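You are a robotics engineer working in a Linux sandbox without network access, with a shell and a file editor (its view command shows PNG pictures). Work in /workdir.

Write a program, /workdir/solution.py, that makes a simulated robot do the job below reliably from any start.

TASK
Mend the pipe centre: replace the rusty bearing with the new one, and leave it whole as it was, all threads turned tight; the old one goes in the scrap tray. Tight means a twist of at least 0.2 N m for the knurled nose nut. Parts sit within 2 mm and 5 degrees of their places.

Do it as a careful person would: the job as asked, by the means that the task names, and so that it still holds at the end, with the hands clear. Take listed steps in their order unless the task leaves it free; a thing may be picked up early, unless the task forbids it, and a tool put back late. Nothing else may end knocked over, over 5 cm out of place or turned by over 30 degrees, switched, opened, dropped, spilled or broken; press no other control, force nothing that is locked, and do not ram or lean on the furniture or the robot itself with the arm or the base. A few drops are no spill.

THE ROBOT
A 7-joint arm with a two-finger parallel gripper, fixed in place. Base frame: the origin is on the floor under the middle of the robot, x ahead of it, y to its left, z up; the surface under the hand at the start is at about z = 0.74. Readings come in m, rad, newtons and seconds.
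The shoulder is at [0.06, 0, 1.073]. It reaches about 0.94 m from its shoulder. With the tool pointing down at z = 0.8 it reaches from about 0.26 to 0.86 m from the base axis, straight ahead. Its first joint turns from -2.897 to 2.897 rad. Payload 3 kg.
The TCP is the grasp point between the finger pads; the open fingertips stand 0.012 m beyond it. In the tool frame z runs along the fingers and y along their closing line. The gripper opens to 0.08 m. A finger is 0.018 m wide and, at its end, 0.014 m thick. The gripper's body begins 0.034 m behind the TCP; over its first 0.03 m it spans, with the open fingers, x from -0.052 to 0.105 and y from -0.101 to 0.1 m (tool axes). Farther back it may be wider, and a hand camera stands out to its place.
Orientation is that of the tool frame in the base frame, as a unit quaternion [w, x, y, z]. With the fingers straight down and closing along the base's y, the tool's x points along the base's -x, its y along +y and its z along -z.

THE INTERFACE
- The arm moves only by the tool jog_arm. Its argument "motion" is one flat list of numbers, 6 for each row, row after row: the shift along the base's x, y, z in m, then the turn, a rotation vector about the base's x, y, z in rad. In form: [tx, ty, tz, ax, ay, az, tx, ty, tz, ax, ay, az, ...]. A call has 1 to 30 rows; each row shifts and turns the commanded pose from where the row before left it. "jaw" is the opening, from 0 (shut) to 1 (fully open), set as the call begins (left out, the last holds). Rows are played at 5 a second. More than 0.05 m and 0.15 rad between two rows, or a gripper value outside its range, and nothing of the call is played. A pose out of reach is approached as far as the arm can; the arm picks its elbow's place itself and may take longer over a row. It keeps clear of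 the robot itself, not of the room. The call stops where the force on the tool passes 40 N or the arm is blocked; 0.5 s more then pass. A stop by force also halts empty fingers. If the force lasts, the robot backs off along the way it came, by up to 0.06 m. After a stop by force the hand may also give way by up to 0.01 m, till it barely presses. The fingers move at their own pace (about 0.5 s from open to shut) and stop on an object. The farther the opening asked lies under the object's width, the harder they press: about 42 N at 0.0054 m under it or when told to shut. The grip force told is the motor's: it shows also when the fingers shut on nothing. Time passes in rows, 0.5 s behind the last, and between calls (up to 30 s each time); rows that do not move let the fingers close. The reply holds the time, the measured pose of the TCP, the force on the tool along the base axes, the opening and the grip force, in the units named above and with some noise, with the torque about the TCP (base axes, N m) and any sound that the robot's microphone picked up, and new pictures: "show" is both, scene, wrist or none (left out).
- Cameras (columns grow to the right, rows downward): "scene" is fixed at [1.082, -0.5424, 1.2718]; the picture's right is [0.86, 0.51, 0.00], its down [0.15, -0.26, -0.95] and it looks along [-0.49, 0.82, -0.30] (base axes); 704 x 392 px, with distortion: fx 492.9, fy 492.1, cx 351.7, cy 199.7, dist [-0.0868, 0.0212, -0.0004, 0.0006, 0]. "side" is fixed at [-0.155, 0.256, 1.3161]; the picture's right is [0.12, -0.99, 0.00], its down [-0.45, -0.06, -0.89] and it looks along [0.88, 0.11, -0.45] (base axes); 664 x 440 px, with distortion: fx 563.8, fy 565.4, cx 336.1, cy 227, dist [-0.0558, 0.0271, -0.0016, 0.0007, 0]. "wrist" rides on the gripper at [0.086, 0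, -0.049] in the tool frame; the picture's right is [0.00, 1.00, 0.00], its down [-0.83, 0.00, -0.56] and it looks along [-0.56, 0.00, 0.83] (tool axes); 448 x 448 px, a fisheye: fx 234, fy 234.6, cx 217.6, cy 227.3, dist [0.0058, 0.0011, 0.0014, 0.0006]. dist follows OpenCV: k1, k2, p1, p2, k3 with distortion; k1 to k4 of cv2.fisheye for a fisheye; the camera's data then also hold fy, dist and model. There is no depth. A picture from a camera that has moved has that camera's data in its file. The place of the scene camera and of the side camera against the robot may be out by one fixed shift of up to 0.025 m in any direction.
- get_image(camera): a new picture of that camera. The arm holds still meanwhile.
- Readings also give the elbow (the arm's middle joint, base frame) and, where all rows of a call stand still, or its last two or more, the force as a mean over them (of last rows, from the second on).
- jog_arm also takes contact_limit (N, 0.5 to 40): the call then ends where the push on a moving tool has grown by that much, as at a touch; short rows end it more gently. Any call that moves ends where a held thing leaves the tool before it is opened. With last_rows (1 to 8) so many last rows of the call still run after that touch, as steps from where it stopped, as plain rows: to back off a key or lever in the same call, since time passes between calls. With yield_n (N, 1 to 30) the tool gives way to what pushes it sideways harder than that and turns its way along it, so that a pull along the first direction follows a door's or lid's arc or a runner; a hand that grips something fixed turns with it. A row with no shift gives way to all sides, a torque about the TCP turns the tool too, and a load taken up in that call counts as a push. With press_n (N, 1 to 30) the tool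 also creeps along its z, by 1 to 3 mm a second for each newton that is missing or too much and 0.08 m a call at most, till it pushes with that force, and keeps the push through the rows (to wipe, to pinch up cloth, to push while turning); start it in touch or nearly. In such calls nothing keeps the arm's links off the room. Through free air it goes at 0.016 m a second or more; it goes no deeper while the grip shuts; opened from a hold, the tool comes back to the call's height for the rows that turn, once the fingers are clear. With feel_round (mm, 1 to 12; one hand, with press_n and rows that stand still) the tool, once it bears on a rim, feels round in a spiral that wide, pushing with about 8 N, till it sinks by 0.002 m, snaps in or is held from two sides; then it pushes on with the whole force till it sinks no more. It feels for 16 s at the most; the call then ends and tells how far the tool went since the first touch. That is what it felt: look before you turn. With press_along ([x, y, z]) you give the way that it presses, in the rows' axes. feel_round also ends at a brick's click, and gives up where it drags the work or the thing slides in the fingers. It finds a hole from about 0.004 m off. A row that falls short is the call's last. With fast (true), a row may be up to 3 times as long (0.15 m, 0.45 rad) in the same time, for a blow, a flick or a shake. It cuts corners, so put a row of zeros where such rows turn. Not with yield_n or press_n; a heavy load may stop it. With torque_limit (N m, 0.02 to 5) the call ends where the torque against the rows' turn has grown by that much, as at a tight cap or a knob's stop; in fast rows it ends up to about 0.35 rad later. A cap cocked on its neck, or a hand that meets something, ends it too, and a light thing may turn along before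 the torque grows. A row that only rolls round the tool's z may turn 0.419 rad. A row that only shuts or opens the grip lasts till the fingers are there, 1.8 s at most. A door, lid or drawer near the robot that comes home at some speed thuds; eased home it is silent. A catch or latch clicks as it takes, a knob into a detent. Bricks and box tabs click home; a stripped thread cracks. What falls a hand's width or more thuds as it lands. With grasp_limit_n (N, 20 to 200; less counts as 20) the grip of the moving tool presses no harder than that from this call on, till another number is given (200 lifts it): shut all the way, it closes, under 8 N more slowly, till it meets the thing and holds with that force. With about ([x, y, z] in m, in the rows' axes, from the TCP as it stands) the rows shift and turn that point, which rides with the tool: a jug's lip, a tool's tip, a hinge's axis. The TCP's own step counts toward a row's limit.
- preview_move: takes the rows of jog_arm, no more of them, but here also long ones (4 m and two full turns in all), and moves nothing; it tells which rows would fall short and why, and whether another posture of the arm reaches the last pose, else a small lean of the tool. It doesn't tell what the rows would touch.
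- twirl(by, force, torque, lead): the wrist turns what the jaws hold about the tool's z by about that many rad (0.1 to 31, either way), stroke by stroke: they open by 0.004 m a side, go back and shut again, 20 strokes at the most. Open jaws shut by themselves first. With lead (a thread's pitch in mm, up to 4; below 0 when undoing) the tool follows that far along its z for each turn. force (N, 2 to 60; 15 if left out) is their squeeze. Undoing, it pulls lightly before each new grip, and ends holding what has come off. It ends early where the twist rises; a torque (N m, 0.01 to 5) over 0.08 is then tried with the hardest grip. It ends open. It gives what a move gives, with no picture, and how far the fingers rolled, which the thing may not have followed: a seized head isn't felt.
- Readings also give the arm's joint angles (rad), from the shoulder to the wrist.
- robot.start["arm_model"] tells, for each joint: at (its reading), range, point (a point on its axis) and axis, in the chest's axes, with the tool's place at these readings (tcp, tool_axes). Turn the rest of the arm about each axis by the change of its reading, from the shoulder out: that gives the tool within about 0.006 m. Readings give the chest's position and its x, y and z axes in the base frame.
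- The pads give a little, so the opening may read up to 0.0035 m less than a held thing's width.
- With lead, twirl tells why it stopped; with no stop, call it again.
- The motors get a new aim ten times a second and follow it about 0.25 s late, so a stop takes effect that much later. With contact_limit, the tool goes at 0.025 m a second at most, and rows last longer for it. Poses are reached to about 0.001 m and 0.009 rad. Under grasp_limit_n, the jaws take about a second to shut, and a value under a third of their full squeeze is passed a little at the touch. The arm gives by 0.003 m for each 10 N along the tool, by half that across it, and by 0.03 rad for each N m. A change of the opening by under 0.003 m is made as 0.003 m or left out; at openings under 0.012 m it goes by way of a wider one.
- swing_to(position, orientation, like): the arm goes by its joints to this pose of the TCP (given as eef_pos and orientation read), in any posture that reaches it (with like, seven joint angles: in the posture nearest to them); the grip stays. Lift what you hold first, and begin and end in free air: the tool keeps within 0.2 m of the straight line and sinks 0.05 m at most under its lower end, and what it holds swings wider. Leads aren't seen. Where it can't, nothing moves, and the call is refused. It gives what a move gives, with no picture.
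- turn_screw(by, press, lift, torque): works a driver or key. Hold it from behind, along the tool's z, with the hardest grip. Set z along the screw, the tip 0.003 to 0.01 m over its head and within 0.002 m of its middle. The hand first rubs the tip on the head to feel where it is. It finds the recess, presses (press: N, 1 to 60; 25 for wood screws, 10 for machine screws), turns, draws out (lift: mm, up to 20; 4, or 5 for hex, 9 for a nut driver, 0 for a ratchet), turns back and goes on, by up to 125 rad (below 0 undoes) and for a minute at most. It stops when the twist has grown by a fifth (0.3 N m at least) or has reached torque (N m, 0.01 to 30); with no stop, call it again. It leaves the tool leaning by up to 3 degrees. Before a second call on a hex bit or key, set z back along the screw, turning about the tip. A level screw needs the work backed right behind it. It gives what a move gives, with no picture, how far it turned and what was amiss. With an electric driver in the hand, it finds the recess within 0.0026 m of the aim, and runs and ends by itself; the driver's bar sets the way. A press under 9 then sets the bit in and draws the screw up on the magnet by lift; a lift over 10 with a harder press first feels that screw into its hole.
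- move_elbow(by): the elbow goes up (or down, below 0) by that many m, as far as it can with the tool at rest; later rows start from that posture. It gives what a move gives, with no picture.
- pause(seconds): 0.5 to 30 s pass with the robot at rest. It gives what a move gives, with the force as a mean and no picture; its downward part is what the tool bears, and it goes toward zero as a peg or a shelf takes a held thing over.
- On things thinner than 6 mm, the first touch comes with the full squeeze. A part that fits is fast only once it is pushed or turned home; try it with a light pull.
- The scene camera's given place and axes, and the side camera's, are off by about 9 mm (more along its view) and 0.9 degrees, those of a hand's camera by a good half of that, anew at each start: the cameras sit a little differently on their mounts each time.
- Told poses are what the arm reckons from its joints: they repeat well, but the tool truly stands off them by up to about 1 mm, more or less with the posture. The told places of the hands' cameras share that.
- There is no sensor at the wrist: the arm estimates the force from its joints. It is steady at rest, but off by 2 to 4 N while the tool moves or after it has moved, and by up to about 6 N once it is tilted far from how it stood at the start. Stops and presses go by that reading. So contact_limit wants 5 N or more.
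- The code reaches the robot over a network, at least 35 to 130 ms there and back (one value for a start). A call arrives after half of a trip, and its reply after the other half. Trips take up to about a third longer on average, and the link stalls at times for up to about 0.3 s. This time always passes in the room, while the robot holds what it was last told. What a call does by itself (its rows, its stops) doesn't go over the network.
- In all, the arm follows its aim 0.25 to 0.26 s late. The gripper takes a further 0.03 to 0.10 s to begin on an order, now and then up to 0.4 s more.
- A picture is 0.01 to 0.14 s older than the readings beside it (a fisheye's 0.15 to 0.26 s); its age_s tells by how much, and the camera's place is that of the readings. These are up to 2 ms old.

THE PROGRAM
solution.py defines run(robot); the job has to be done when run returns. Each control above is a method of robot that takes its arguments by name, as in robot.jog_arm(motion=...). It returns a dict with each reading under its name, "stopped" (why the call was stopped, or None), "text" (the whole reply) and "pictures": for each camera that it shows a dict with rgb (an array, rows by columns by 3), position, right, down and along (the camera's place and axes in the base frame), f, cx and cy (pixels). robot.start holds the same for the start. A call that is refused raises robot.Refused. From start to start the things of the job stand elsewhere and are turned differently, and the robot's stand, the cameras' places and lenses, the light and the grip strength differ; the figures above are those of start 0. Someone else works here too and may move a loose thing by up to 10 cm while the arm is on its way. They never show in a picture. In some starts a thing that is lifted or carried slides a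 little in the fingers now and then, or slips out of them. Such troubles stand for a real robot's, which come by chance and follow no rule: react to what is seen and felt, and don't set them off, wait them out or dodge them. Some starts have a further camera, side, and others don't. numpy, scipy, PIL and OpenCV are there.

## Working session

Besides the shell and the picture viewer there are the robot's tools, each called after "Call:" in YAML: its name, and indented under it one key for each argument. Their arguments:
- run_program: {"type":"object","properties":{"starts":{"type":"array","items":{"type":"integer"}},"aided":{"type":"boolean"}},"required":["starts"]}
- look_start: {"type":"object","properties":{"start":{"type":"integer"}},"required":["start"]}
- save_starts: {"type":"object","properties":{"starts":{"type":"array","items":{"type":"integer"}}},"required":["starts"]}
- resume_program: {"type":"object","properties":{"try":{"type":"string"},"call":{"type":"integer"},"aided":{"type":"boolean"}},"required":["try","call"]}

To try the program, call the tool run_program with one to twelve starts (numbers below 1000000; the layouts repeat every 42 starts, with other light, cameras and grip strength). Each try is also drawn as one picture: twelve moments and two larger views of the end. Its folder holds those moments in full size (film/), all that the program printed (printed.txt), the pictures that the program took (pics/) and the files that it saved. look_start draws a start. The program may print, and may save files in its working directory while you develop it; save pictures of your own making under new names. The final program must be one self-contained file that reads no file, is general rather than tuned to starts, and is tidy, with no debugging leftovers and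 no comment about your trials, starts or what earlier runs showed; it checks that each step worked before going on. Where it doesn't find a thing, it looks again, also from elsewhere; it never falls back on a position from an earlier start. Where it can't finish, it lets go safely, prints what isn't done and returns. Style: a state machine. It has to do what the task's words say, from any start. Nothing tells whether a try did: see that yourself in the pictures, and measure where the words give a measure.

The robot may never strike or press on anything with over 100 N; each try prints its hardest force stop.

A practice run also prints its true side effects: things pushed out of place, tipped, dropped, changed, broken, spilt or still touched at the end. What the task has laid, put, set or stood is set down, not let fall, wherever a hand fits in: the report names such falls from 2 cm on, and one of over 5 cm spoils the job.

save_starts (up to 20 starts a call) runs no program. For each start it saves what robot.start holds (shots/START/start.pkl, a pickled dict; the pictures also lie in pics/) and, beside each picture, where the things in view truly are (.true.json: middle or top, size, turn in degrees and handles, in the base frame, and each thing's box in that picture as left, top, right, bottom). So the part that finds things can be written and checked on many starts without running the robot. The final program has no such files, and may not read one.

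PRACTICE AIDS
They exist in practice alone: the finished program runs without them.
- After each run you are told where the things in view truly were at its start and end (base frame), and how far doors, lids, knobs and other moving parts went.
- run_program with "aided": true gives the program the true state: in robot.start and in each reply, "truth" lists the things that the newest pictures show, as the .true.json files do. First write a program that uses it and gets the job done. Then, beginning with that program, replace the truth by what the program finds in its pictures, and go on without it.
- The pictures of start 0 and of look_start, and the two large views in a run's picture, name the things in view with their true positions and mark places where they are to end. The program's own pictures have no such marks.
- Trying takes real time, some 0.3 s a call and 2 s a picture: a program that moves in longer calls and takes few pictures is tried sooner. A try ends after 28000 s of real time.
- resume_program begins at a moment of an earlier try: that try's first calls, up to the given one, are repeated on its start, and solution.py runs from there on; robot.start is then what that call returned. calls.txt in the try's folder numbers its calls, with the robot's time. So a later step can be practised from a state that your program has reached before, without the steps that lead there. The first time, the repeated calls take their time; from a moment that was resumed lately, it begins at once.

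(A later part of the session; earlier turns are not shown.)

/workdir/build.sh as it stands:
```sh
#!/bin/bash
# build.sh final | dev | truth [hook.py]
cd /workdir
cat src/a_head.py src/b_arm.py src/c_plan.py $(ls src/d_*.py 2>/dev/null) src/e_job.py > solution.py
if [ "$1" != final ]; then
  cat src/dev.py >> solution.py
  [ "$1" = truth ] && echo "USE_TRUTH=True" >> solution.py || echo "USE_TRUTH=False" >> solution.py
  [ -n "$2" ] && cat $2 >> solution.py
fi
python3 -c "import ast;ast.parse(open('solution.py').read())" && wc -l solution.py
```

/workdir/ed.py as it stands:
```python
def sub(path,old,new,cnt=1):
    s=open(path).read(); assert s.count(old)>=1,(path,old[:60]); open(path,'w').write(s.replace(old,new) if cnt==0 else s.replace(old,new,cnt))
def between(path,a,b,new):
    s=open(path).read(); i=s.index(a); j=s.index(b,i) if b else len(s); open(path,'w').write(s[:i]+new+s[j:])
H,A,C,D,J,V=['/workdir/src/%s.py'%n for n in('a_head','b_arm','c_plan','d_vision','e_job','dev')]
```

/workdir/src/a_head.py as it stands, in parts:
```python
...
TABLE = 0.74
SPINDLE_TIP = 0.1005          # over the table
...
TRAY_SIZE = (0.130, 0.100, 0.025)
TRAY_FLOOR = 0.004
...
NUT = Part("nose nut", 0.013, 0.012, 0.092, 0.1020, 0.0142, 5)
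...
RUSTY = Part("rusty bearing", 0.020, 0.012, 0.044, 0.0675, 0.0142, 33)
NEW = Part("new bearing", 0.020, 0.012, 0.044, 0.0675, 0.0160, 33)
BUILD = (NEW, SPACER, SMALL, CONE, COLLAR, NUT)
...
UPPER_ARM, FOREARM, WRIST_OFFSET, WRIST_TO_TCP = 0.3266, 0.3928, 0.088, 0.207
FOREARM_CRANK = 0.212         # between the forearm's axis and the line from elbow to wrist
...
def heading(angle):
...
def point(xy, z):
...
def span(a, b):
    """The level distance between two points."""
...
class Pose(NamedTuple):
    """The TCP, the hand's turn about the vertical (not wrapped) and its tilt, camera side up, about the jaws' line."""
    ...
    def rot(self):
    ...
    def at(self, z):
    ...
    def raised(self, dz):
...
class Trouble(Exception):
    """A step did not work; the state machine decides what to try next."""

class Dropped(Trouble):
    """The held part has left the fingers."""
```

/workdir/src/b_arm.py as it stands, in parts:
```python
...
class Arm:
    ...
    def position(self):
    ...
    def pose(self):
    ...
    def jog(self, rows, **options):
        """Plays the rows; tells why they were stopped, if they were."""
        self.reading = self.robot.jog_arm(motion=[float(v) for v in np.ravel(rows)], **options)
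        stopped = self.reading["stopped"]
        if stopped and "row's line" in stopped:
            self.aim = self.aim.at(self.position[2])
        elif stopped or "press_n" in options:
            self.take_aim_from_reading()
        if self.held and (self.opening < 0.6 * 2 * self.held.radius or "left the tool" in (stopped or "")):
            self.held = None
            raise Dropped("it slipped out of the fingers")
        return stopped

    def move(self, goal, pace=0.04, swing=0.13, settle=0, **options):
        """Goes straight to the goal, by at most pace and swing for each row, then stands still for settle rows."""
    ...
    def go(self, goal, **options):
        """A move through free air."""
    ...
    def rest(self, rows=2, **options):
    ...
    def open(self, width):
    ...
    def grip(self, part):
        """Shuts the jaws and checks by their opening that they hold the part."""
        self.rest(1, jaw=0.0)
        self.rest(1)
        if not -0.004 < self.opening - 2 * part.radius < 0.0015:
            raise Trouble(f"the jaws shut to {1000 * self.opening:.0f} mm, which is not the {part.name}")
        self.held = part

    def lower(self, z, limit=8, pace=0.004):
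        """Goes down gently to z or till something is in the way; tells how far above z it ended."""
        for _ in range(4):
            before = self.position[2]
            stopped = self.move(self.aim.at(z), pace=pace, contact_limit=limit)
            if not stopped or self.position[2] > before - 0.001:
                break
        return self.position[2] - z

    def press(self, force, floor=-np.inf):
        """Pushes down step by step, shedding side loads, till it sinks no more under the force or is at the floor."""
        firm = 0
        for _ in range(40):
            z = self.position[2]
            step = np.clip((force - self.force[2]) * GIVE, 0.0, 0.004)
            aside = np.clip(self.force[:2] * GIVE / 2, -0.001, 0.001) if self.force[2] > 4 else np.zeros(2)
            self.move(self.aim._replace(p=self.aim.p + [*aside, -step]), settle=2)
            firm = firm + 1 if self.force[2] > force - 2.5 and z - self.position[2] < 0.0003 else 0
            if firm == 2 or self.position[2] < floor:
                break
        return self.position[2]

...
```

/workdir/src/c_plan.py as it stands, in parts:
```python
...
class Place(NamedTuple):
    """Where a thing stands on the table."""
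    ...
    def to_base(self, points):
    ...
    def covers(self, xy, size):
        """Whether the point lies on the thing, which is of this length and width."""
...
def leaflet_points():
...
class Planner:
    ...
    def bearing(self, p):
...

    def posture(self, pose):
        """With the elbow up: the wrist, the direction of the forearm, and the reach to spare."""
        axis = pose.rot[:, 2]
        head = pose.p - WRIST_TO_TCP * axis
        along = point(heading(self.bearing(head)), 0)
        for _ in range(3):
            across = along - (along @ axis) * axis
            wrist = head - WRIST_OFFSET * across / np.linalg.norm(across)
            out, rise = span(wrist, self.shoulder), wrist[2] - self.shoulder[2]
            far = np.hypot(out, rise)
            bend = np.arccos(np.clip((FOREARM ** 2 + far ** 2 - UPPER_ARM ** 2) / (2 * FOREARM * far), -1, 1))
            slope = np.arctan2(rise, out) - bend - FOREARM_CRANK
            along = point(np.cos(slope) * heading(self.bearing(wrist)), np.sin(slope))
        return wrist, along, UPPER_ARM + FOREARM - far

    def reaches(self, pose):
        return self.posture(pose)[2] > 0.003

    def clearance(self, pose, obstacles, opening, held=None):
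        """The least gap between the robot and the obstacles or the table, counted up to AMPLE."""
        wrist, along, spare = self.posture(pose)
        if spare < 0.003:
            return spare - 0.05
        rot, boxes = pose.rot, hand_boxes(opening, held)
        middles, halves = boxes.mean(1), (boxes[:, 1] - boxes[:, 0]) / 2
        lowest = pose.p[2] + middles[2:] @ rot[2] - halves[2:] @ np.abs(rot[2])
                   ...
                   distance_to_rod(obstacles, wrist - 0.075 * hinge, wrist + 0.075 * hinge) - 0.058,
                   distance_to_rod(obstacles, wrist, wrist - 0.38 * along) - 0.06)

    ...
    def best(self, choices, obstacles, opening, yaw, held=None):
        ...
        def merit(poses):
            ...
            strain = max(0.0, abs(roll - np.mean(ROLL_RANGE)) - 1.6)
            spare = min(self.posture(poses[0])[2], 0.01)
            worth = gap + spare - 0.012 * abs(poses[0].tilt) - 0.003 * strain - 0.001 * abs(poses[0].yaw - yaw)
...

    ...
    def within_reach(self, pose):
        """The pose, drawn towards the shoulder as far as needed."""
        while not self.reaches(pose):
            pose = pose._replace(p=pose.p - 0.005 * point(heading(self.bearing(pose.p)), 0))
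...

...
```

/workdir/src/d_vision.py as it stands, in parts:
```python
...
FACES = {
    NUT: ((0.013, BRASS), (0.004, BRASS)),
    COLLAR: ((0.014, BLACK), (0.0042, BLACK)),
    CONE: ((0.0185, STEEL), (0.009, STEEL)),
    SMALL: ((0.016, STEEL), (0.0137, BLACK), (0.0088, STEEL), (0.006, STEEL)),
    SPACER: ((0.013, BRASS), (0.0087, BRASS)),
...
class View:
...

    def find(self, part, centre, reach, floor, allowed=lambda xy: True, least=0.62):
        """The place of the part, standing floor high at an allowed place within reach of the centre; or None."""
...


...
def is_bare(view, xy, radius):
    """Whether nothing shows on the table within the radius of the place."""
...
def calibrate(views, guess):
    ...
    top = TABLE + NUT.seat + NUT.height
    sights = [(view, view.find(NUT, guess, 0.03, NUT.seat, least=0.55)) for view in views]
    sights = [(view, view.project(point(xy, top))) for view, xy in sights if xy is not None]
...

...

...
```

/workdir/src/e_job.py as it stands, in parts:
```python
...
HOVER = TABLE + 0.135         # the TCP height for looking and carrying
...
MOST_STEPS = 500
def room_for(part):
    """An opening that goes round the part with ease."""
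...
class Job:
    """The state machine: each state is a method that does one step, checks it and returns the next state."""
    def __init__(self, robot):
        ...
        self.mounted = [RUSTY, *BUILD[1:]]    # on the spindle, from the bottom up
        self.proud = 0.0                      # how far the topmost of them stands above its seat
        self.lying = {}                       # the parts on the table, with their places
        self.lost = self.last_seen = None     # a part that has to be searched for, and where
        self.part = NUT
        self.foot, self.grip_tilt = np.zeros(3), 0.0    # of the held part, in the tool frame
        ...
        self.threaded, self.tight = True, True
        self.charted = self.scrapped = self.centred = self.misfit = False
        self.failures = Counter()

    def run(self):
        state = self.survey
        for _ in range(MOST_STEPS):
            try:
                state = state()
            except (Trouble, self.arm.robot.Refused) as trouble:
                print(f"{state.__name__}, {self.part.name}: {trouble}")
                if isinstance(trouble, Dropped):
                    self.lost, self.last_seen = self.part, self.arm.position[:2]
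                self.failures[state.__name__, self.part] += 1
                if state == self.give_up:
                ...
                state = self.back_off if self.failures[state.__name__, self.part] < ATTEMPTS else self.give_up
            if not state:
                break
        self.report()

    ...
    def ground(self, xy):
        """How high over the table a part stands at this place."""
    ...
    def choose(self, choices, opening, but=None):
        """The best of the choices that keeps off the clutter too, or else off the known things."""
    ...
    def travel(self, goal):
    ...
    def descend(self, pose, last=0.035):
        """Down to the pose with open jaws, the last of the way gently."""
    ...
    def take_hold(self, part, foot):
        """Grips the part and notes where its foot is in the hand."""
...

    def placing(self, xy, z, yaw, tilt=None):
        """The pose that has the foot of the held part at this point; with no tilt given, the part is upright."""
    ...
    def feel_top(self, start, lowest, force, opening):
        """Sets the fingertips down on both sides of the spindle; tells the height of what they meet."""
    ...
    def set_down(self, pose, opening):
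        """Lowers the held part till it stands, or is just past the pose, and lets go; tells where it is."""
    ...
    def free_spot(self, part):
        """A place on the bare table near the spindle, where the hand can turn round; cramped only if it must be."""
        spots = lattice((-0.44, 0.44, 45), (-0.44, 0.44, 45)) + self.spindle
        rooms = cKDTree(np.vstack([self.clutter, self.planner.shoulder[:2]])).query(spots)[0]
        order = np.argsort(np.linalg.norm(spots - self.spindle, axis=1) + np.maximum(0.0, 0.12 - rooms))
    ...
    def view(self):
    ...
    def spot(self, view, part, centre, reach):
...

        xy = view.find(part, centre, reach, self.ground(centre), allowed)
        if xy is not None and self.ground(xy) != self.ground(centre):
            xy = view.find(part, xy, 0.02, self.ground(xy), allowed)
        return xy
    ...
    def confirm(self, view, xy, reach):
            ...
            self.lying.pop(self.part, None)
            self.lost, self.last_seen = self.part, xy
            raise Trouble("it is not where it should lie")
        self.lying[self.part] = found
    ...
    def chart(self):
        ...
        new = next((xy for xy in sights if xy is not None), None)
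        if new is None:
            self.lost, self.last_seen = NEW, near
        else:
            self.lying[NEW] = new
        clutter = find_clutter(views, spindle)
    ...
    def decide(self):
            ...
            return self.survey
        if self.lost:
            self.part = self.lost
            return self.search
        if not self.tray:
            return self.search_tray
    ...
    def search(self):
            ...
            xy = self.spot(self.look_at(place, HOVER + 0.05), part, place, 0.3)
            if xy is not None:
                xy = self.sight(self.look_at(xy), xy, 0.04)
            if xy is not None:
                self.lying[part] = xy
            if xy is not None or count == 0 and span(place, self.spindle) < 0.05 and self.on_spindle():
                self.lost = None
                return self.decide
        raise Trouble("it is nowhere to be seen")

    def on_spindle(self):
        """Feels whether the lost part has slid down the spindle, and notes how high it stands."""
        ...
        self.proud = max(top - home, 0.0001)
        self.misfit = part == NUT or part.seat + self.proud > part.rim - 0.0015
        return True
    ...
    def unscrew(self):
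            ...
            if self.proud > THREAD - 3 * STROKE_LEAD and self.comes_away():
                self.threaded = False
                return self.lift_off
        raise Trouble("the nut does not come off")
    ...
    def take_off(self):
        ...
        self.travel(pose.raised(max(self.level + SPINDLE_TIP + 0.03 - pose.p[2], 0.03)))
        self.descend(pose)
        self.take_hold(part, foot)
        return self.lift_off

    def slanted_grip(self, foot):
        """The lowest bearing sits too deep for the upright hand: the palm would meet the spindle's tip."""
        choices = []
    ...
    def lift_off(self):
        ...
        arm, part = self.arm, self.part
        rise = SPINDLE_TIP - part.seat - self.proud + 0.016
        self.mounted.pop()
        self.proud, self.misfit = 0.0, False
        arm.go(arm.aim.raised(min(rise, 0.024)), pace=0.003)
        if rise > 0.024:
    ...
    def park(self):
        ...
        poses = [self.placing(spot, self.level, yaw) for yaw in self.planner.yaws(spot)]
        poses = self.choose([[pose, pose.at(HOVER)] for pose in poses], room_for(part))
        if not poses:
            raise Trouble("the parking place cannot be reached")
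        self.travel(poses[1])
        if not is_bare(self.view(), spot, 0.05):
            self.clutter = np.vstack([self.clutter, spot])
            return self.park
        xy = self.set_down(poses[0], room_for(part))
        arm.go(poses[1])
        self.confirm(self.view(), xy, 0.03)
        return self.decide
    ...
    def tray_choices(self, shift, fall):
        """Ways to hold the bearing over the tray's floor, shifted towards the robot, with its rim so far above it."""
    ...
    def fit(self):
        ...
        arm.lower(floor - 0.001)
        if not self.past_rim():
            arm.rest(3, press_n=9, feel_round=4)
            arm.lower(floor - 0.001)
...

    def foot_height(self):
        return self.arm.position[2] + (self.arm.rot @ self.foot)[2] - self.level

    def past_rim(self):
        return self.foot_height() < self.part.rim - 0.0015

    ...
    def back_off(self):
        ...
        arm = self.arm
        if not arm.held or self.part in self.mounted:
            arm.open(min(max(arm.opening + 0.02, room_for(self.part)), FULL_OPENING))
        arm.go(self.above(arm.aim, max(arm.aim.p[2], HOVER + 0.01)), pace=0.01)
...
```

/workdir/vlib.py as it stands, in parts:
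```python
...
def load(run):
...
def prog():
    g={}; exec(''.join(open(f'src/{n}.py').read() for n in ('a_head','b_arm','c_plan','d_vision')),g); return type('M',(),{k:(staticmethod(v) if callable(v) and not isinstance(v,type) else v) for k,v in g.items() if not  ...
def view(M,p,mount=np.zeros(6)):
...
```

```bash
cd /workdir && grep -ho "the [a-z ]* leant.*" runs/01[3-7]*/log.txt | sort | uniq -c; grep -c "blocked" runs/01[3-7]*/log.txt | grep -v ":0"; f=runs/017_start70/log.txt; awk '/fit, small bearing: it slipped/{p=1} p&&(/spot|###/){print substr($0,1,170); if(++n>16) exit}' $f; grep -B3 "fit, small bearing: it slipped" $f | cut -c1-150; echo; f=runs/017_start75/log.txt; grep -B9 -A1 "does not go on" $f | cut -c1-220
```

```text
      1 the commanded pose is now the measured one the upper arm leant on something, up to 48 N hardest press of base, trunk or arm so far: 44 N
      1 the upper arm leant on something, up to 7 N
runs/017_start75/log.txt:1
### fit, small bearing: it slipped out of the fingers
   spot small bearing err None None  {'centre': [0.364, 0.606, 0.751], 'tilt': 25}
   spot small bearing err None None  {'centre': [0.364, 0.606, 0.751], 'tilt': 25}
   spot small bearing err None None  {'centre': [0.364, 0.606, 0.751], 'tilt': 25}
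   spot small bearing err None None  {'centre': [0.364, 0.606, 0.751], 'tilt': 25}
   spot small bearing err None None  {'centre': [0.364, 0.606, 0.751], 'tilt': 25}
   spot small bearing err None None  {'centre': [0.364, 0.606, 0.751], 'tilt': 25}
   spot small bearing err None None  {'centre': [0.364, 0.606, 0.751], 'tilt': 25}
   spot small bearing err None None  {'centre': [0.364, 0.606, 0.751], 'tilt': 25}
### search, small bearing: it is nowhere to be seen
   spot small bearing err [-1.1  0.2] [0.3629 0.6062] 0.65 {'centre': [0.364, 0.606, 0.751], 'tilt': 25}
   spot small bearing err [0.4 1.7] [0.3644 0.6077] 0.64 {'centre': [0.364, 0.606, 0.751], 'tilt': 25}
   spot small bearing err [0.4 1.2] [0.3644 0.6072] 0.66 {'centre': [0.364, 0.606, 0.751], 'tilt': 25}
   spot small bearing err [ 0.6 -0. ] [0.27662228 0.67196272] 0.91 {'centre': [0.276, 0.672, 0.745], 'tilt': 0}
   spot small bearing err [ 0.1 -0. ] [0.27612228 0.67196272] 0.89 {'centre': [0.276, 0.672, 0.745], 'tilt': 0}
   spot cone err [ 0.9 -0.2] [0.53790556 0.5297946 ] 0.84 {'centre': [0.537, 0.53, 0.76], 'tilt': 0}
   spot collar err [-1.1 -0. ] [0.27693383 0.56997441] 0.90 {'centre': [0.278, 0.57, 0.744], 'tilt': 0}
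357 t535 fetch[small] n6 p0.2172,0.6506,0.8711 e-0.2,0.5,-0.1 y3.428(+0.001) t-0.001 F0,-1,0.1 T-0.10 w30.7 g52 el-0.00  
358 t536 fit.travel[small] n1 p0.2172,0.6507,0.8723 e-0.2,0.6,0.6 y3.428(+0.001) t-0.001 F0,-1,0.5 T-0.10 w30.7 g52 el-0.00  
359 t538 fit.travel[small] n7 p0.4054,0.6307,0.8716 e-12.3,1.3,-0.1 y3.414(+0.004) t-0.003 F-1,1,1.3 T0.03 w0.0 g40 el+0.00  stopped in row 7: the hel
### fit, small bearing: it slipped out of the fingers

523 t708 fetch[nose] n6 p0.7002,0.3995,0.8706 e0.4,-0.0,-0.3 y1.343(-0.001) t0.000 F0,0,-2.0 T-0.07 w24.8 g49 el+0.03   hardest press of base, trunk or arm so far: 44 N
524 t712 fit.travel[nose] n18 p0.5724,0.5017,0.8711 e0.4,-1.1,0.2 y3.624(-0.002) t0.000 F0,-0,-1.1 T0.19 w24.8 g49 el-0.03   hardest press of base, trunk or arm so far: 44 N
525 t713 fit.travel[nose] n1 p0.5723,0.5019,0.8708 e0.3,-0.9,0.2 y3.624(-0.002) t0.000 F1,0,-0.3 T0.22 w24.8 g49 el-0.03   hardest press of base, trunk or arm so far: 44 N
526 t714 fit[nose] n1 p0.5721,0.5022,0.8636 e0.1,-0.6,-0.0 y3.624(-0.002) t0.000 F0,2,0.1 T0.31 w24.8 g49 el-0.03   hardest press of base, trunk or arm so far: 44 N
527 t715 fit[nose] n1 p0.5714,0.5033,0.8585 e-0.6,0.5,-0.1 y3.631(+0.004) t-0.001 F0,1,-0.1 T0.10 w24.8 g49 el-0.03   hardest press of base, trunk or arm so far: 44 N
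528 t716 fit.lower[nose] n3 p0.5719,0.5030,0.8549 e-0.1,0.2,4.3 y3.631(+0.004) t-0.001 F0,1,0.6 T0.20 w24.8 g49 el-0.03 {'contact_limit': 8} stopped in row 3: the force on the tool changed by as much as was asked; the co
529 t717 fit.lower[nose] n2 p0.5719,0.5030,0.8549 e-0.1,0.2,4.3 y3.631(+0.004) t-0.001 F0,1,0.5 T0.21 w24.8 g49 el-0.03 {'contact_limit': 8} stopped in row 2: the force on the tool changed by as much as was asked; the co
530 t726 fit.rest[nose] n3 p0.5718,0.5029,0.8548 e-0.2,0.1,-0.1 y3.631(+0.004) t0.010 F1,-0,7.3 T0.12 w24.8 g49 el-0.03 {'press_n': 9, 'feel_round': 4} stopped in row 3: it sank and bears again, or is held from two sides
531 t727 fit.lower[nose] n2 p0.5718,0.5029,0.8548 e0.0,0.0,4.2 y3.631(+0.000) t0.010 F1,1,0.3 T0.13 w24.8 g49 el-0.03 {'contact_limit': 8} stopped in row 2: the force on the tool changed by as much as was asked; the comm
### fit, nose nut: it does not go on to the spindle
532 t728 back_off[nose] n4 p0.5723,0.5031,0.8848 e0.5,0.2,-0.2 y3.629(-0.002) t0.012 F1,0,-0.3 T-0.13 w24.8 g49 el-0.03   hardest press of base, trunk or arm so far: 44 N
```

```bash
cd /workdir && cat > stat1.py <<'E'
import re,sys,glob,collections
for d in sys.argv[1:]:
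    L=open(d+'/log.txt').read().split('\n'); lvl=float(L[-2].split('level')[1]); o=[d[-8:]]; last=collections.OrderedDict(); n=0; feel=[]
    hold={'new':.016,'spacer':.0142,'small':.0142,'cone':.0265,'collar':.0138,'nose':.0142}
    for l in L:
        m=re.match(r'\d+ t\d+ (\S+)\[(\w+)\] n\d+ p\S+,\S+,(\S+) ',l)
        if not m: continue
        if m[1]=='fit.lower': last[m[2]]=1000*(float(m[3])-lvl-hold[m[2]])
        if m[1]=='fit.rest': feel.append(m[2])
        if m[1]=='start_nut.roll': n+=1
        if m[1]=='start_nut.press': z=1000*(float(m[3])-lvl-.0142)
        if m[1]=='seat.feel_top.press': last['S'+m[2][:2]]=1000*(float(m[3])-lvl-.0123)
        if m[1]=='tighten.feel_top.press': last['Sno']=1000*(float(m[3])-lvl-.0123)
    print(*o,*['%s %.1f'%(k[:3],v) for k,v in last.items()],'starts',n,feel)
E
python3 stat1.py runs/017_*
```

```text
_start43 new 61.1 Sne 56.3 spa 56.5 Ssp 68.3 sma 78.9 Ssm 78.2 con 43.0 Sco 92.1 col 84.1 nos 99.4 Sno 104.1 starts 1 []
_start45 new 60.9 Sne 56.1 spa 55.6 Ssp 68.1 sma 77.3 Ssm 78.1 con 43.8 Sco 92.1 col 83.7 nos 99.6 Sno 104.2 starts 1 []
_start46 new 63.0 Sne 56.4 spa 56.8 Ssp 68.5 sma 79.7 Ssm 78.5 con 43.4 Sco 92.2 col 84.0 nos 99.4 Sno 104.2 starts 1 []
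_start50 new 62.1 Sne 56.3 spa 55.9 Ssp 67.9 sma 78.7 Ssm 78.2 con 42.8 Sco 91.9 col 83.8 nos 98.5 Sno 104.0 starts 1 []
_start52 new 61.7 Sne 56.2 spa 55.6 Ssp 68.3 sma 79.8 Ssm 78.2 con 44.0 Sco 91.9 col 84.3 nos 98.7 Sno 104.1 starts 1 []
_start54 new 61.2 Sne 56.3 spa 61.1 Ssp 68.3 sma 79.9 Ssm 78.4 con 43.1 Sco 92.1 col 83.8 nos 99.5 Sno 104.1 starts 1 []
_start58 new 62.6 Sne 56.7 spa 56.5 Ssp 68.4 sma 78.9 Ssm 78.5 con 43.3 Sco 92.5 col 83.8 nos 98.8 Sno 104.4 starts 1 []
_start61 new 61.4 Sne 55.9 spa 56.8 Ssp 68.1 sma 78.9 Ssm 77.9 con 43.7 Sco 91.8 col 83.0 nos 99.9 Sno 103.9 starts 1 []
_start68 new 61.8 Sne 56.4 spa 56.0 Ssp 68.2 sma 80.0 Ssm 78.1 con 43.9 Sco 91.9 col 83.6 nos 99.6 Sno 103.9 starts 1 []
_start70 new 65.3 Sne 55.9 spa 56.3 Ssp 67.8 sma 78.5 Ssm 78.0 con 43.2 Sco 91.7 col 84.3 nos 98.9 Sno 103.7 starts 1 []
_start75 new 63.1 Sne 56.1 spa 56.1 Ssp 68.4 sma 79.2 Ssm 78.1 con 44.5 Sco 91.8 col 84.3 nos 99.5 Sno 103.9 starts 1 ['nose']
_start78 new 61.3 Sne 56.6 spa 56.5 Ssp 68.1 sma 79.4 Ssm 78.4 con 43.4 Sco 92.0 col 83.1 nos 99.2 Sno 104.2 starts 1 []
```

```bash
cd /workdir && python3 - <<'E'
from ed import *
# planner: the elbow
between(C,"    def posture(","    def clearance(",'''    def posture(self, pose):
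        """With the elbow up: the elbow, the wrist, the direction of the forearm, and the reach to spare."""
        axis = pose.rot[:, 2]
        head = pose.p - WRIST_TO_TCP * axis
        along = point(heading(self.bearing(head)), 0)
        for _ in range(3):
            across = along - (along @ axis) * axis
            wrist = head - WRIST_OFFSET * across / np.linalg.norm(across)
            out, rise = span(wrist, self.shoulder), wrist[2] - self.shoulder[2]
            far = np.hypot(out, rise)
            bend = np.arccos(np.clip((FOREARM ** 2 + far ** 2 - UPPER_ARM ** 2) / (2 * FOREARM * far), -1, 1))
            chord, along = (point(np.cos(slope) * heading(self.bearing(wrist)), np.sin(slope))
                            for slope in np.arctan2(rise, out) - bend - np.array([0, FOREARM_CRANK]))
        return wrist - FOREARM * chord, wrist, along, UPPER_ARM + FOREARM - far

    def spare(self, pose):
        return self.posture(pose)[-1]

''')
sub(C,"        wrist, along, spare = self.posture(pose)\n","        elbow, wrist, along, spare = self.posture(pose)\n")
sub(C,"wrist - 0.38 * along) - 0.06)","wrist - 0.38 * along) - 0.06,\n                   np.linalg.norm(obstacles - elbow, axis=1).min() - 0.12)")
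sub(C,"min(self.posture(poses[0])[2], 0.01)","min(self.spare(poses[0]), 0.01)")
sub(C,"while not self.reaches(pose):","while self.spare(pose) <= 0.003:")
# arm
sub(A,'''            raise Dropped("it slipped out of the fingers")
''','''            raise Trouble("it slipped out of the fingers")
        if "leant on" in self.reading["text"] or "blocked" in (stopped or ""):
            raise Trouble("the arm touches something")
''')
between(H,"class Dropped","",'')
sub(A,"        self.rest(1, jaw=0.0)\n        self.rest(1)\n","        for _ in range(2):\n            self.rest(1, jaw=0.0)\n")
between(A,"    def lower(","    def press(",'''    def lower(self, z, limit=8, pace=0.003):
        """Goes down gently to z or till something is in the way; tells how far above z it ended."""
        for _ in range(4):
            before = self.position[2]
            stopped = self.move(self.aim.at(z), pace=pace, contact_limit=limit)
            if not stopped or self.position[2] > before - 0.001:
                break
            pace = 0.0015
        return self.position[2] - z

''')
# job
sub(J,"        self.lost = self.last_seen = None     # a part that has to be searched for, and where\n","        self.last_seen = None                 # where to begin a search\n        self.bad_spots = []                   # where parking did not work\n")
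sub(J,'''                if isinstance(trouble, Dropped):
                    self.lost, self.last_seen = self.part, self.arm.position[:2]
''','''                if state != self.back_off and state != self.search:
                    self.last_seen = self.arm.position[:2]
''')
sub(J,"            self.lost, self.last_seen = self.part, xy\n","")
sub(J,'''        if new is None:
            self.lost, self.last_seen = NEW, near
        else:
''','''        self.last_seen = near
        if new is not None:
''')
sub(J,'''        if self.lost:
            self.part = self.lost
            return self.search
''','''        known = [*self.mounted, *self.lying, self.arm.held] + [RUSTY] * self.scrapped
        lost = [part for part in FACES if part not in known]
        if lost and not self.arm.held:
            self.part = lost[0]
            return self.search
''')
between(J,"            if xy is not None:\n                self.lying[part] = xy\n            if xy is not None or count","        raise Trouble(\"it is nowhere",'''            if xy is not None:
                self.lying[part] = xy
                return self.decide
            if count == 0 and span(place, self.spindle) < 0.05 and self.on_spindle():
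                return self.decide
''')
sub(J,'''        self.misfit = part == NUT or part.seat''','''        self.threaded = part == NUT
        self.misfit = part == NUT or part.seat''')
sub(J,"        xy = view.find(part, centre, reach, self.ground(centre), allowed)\n","        least = 0.62 - 0.06 * min(self.failures[\"search\", part], 3)\n        xy = view.find(part, centre, reach, self.ground(centre), allowed, least)\n")
sub(J,"self.ground(xy), allowed)","self.ground(xy), allowed, least)")
sub(D,"allowed=lambda xy: True, least=0.62):","allowed, least):")
sub(D,"NUT.seat, least=0.55)","NUT.seat, lambda xy: True, 0.55)")
sub(J,"np.vstack([self.clutter, self.planner.shoulder[:2]])","np.vstack([self.clutter, *self.bad_spots, self.planner.shoulder[:2]])")
sub(J,'''        poses = self.choose([[pose, pose.at(HOVER)] for pose in poses], room_for(part))
        if not poses:
            raise Trouble("the parking place cannot be reached")
        self.travel(poses[1])
        if not is_bare(self.view(), spot, 0.05):
            self.clutter = np.vstack([self.clutter, spot])
            return self.park
        xy = self.set_down(poses[0], room_for(part))
''','''        poses = self.choose([[pose, pose.at(HOVER)] for pose in poses], room_for(part))
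        self.bad_spots.append(spot)
        if not poses:
            raise Trouble("the parking place cannot be reached")
        self.travel(poses[1])
        if not is_bare(self.view(), spot, 0.05):
            raise Trouble("something lies on the parking place")
        xy = self.set_down(poses[0], room_for(part))
        self.bad_spots.pop()
''')
sub(J,'''        self.descend(pose)
        self.take_hold(part, foot)
        return self.lift_off
''','''        self.descend(pose)
        self.mounted.pop()
        self.misfit = False
        self.take_hold(part, foot)
        return self.lift_off
''')
sub(J,'''                self.threaded = False
                return self.lift_off''','''                self.mounted.pop()
                self.threaded = self.misfit = False
                return self.lift_off''')
sub(J,'''        self.mounted.pop()
        self.proud, self.misfit = 0.0, False
        arm.go(arm.aim.raised(min''','''        self.proud = 0.0
        arm.go(arm.aim.raised(min''')
sub(J,"        self.misfit = False\n        self.take_hold(part, foot)\n","        self.misfit = False\n        self.take_hold(part, foot)\n")
sub(J,'''        if not self.past_rim():
            raise Trouble("it does not go on to the spindle")''','''        if not self.past_rim(0.0 if part == NUT else 0.0015):
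            raise Trouble("it does not go on to the spindle")''')
sub(J,"        if not self.past_rim():\n            arm.rest(3","        if not self.past_rim(0.0015):\n            arm.rest(3")
sub(J,'''    def past_rim(self):
        return self.foot_height() < self.part.rim - 0.0015''','''    def past_rim(self, by):
        return self.foot_height() < self.part.rim - by''')
sub(J,'''        if not arm.held or self.part in self.mounted:
''','''        stuck = self.failures["back_off", self.part] and self.charted and span(arm.position, self.spindle) < 0.02
        if not arm.held or self.part in self.mounted or stuck:
''')
E
sed -n '/def decide/,/def on_spindle/p;/def take_off/,/def slanted/p' src/e_job.py; grep -n "Dropped\|\.lost\|reaches(" src/*.py
```

```text
    def decide(self):
        """Picks the next step from where the parts are."""
        if not self.charted:
            return self.survey
        known = [*self.mounted, *self.lying, self.arm.held] + [RUSTY] * self.scrapped
        lost = [part for part in FACES if part not in known]
        if lost and not self.arm.held:
            self.part = lost[0]
            return self.search
        if not self.tray:
            return self.search_tray
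        if self.arm.held:
            return self.scrap if self.part == RUSTY else self.fit if self.centred else self.park
        if RUSTY in self.lying and self.ground(self.lying[RUSTY]) == TRAY_FLOOR:
            del self.lying[RUSTY]
            self.scrapped = True
        if RUSTY in self.lying:
            self.part = RUSTY
            return self.fetch
        if not self.scrapped or self.misfit:
            self.part = self.mounted[-1]
            return self.unscrew if self.threaded else self.take_off
        if self.threaded:
            return self.finish if self.tight else self.screw_down
        if self.proud:
            return self.seat
        self.part = BUILD[len(self.mounted)]
        return self.fetch

    def search(self):
        """Finds a part that has slipped from the fingers or is not where it was."""
        arm, part = self.arm, self.part
        for count, place in enumerate(self.viewpoints(self.last_seen)):
            arm.open(FULL_OPENING)
            xy = self.spot(self.look_at(place, HOVER + 0.05), part, place, 0.3)
            if xy is not None:
                xy = self.sight(self.look_at(xy), xy, 0.04)
            if xy is not None:
                self.lying[part] = xy
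                return self.decide
            if count == 0 and span(place, self.spindle) < 0.05 and self.on_spindle():
                return self.decide
        raise Trouble("it is nowhere to be seen")

    def on_spindle(self):
    def take_off(self):
        arm, part = self.arm, self.part
        foot = point(self.spindle, self.level + part.seat + self.proud)
        if part.seat + self.proud + part.hold < SPINDLE_TIP - PALM + 0.001:
            pose = self.slanted_grip(foot)
        else:
            pose = self.over_spindle(foot[2] + part.hold, room_for(part))
        arm.open(room_for(part))
        self.travel(pose.raised(max(self.level + SPINDLE_TIP + 0.03 - pose.p[2], 0.03)))
        self.descend(pose)
        self.mounted.pop()
        self.misfit = False
        self.take_hold(part, foot)
        return self.lift_off

    def slanted_grip(self, foot):
```

```bash
cd /workdir && python3 - <<'E'
from ed import *
sub(J,'''        self.mounted.pop()
        self.misfit = False
        self.take_hold(part, foot)''','''        self.unmount()
        self.take_hold(part, foot)''')
sub(J,'''                self.mounted.pop()
                self.threaded = self.misfit = False
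''','''                self.unmount()
''')
sub(J,'''        rise = SPINDLE_TIP - part.seat - self.proud + 0.016
        self.proud = 0.0
''','''        rise = SPINDLE_TIP - self.foot_height() + 0.016
''')
sub(J,'''    def placing(self''','''    def unmount(self):
        self.mounted.pop()
        self.proud, self.threaded, self.misfit = 0.0, False, False

    def foot_height(self):
        """Of the held part, over the table."""
        return self.arm.position[2] + (self.arm.rot @ self.foot)[2] - self.level

    def placing(self''')
sub(J,'''    def foot_height(self):
        return self.arm.position[2] + (self.arm.rot @ self.foot)[2] - self.level

    def past_rim''','''    def past_rim''')
sub(J,"self.ground(self.lying[RUSTY]) == TRAY_FLOOR:","self.tray.covers(self.lying[RUSTY], np.subtract(TRAY_SIZE, 0.034)):")
sub(J,'''        state = self.survey
        for _ in range(MOST_STEPS):
            try:
                state = state()
''','''        state, steps = self.survey, 0
        while state:
            steps += 1
            try:
                state = self.give_up if steps == MOST_STEPS else state()
''')
sub(J,"            if not state:\n                break\n","")
E
cat > pt1.py <<'E'
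import pickle,numpy as np,sys
g={}; exec(''.join(open(f'src/{n}.py').read() for n in ('a_head','b_arm','c_plan','d_vision','e_job')),g); globals().update({k:v for k,v in g.items() if not k.startswith('__')})
np.set_printoptions(precision=3,suppress=True)
class R: start=pickle.load(open('shots/7/start.pkl','rb'))
for name,leaf,tray,new in (('7',(.428,.264,140),(.288,.718,143),(.533,.395)),('10',(.46,.296,123),(.276,.618,151),(.638,.398)),('33',(.36,.27,138),(.383,.644,145),(.558,.337))):
    j=Job(R); P=lambda t:Place(np.array(t[:2]),np.radians(t[2])); j.leaflet,j.tray,j.plate=P(leaf),P(tray),P((.573,.502,135)); j.spindle=j.plate.xy; j.lying[NEW]=np.array(new)
    pl=j.planner; el=lambda p:round(np.linalg.norm(j.leaflet.to_base(leaflet_points())-pl.posture(p)[0],axis=1).min(),3)
    o=[name,'touch',el(Pose(np.array([.7717,.3224,.7624]),.16)),'spindle',el(Pose(point(j.spindle,.81),.8))]
    for part in BUILD[:0:-1]:
        xy=j.free_spot(part); j.lying[part]=xy; o+=[xy,'r%.2f'%span(xy,pl.shoulder),el(Pose(point(xy,TABLE+part.hold),.5))]
    j.part=RUSTY; j.mounted=[RUSTY]; p=j.slanted_grip(point(j.spindle,.784)); o+=['slant',el(p)]
    j.foot=p.rot.T@(point(j.spindle,.784)-p.p); j.grip_tilt=p.tilt; j.arm.held=RUSTY; c=j.choose(j.tray_choices(0,0),.05); o+=['tray',c and (round(c[0].tilt,2),el(c[0]))]
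    print(*o)
E
python3 pt1.py
```

```text
7 touch 0.142 spindle 0.237 [0.433 0.562] r0.67 0.239 [0.693 0.402] r0.75 0.171 [0.733 0.262] r0.72 0.223 [0.453 0.662] r0.77 0.138 [0.633 0.342] r0.67 0.252 slant 0.178 tray (np.float64(0.0), np.float64(0.181))
10 touch 0.165 spindle 0.27 [0.773 0.322] r0.78 0.159 [0.473 0.602] r0.73 0.235 [0.673 0.302] r0.68 0.271 [0.413 0.662] r0.75 0.226 [0.773 0.242] r0.75 0.201 slant 0.177 tray (np.float64(0.17), np.float64(0.306))
33 touch 0.116 spindle 0.223 [0.693 0.402] r0.75 0.153 [0.713 0.302] r0.72 0.193 [0.413 0.482] r0.60 0.288 [0.653 0.222] r0.63 0.267 [0.273 0.562] r0.60 0.282 slant 0.164 tray (np.float64(0.0), np.float64(0.196))
```

```bash
cd /workdir && sed -i 's/axis=1).min() - 0.12)/axis=1).min() - 0.135)/' src/c_plan.py && python3 pt1.py && ./build.sh dev
```

```text
7 touch 0.142 spindle 0.237 [0.433 0.562] r0.67 0.239 [0.693 0.402] r0.75 0.171 [0.733 0.262] r0.72 0.223 [0.433 0.662] r0.76 0.153 [0.633 0.342] r0.67 0.252 slant 0.178 tray (np.float64(0.0), np.float64(0.181))
10 touch 0.165 spindle 0.27 [0.773 0.322] r0.78 0.159 [0.473 0.602] r0.73 0.235 [0.673 0.302] r0.68 0.271 [0.413 0.662] r0.75 0.226 [0.773 0.242] r0.75 0.201 slant 0.177 tray (np.float64(0.17), np.float64(0.306))
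33 touch 0.116 spindle 0.223 [0.693 0.402] r0.75 0.153 [0.713 0.302] r0.72 0.193 [0.413 0.482] r0.60 0.288 [0.653 0.222] r0.63 0.267 [0.273 0.562] r0.60 0.282 slant 0.164 tray (np.float64(0.0), np.float64(0.196))
1416 solution.py
```

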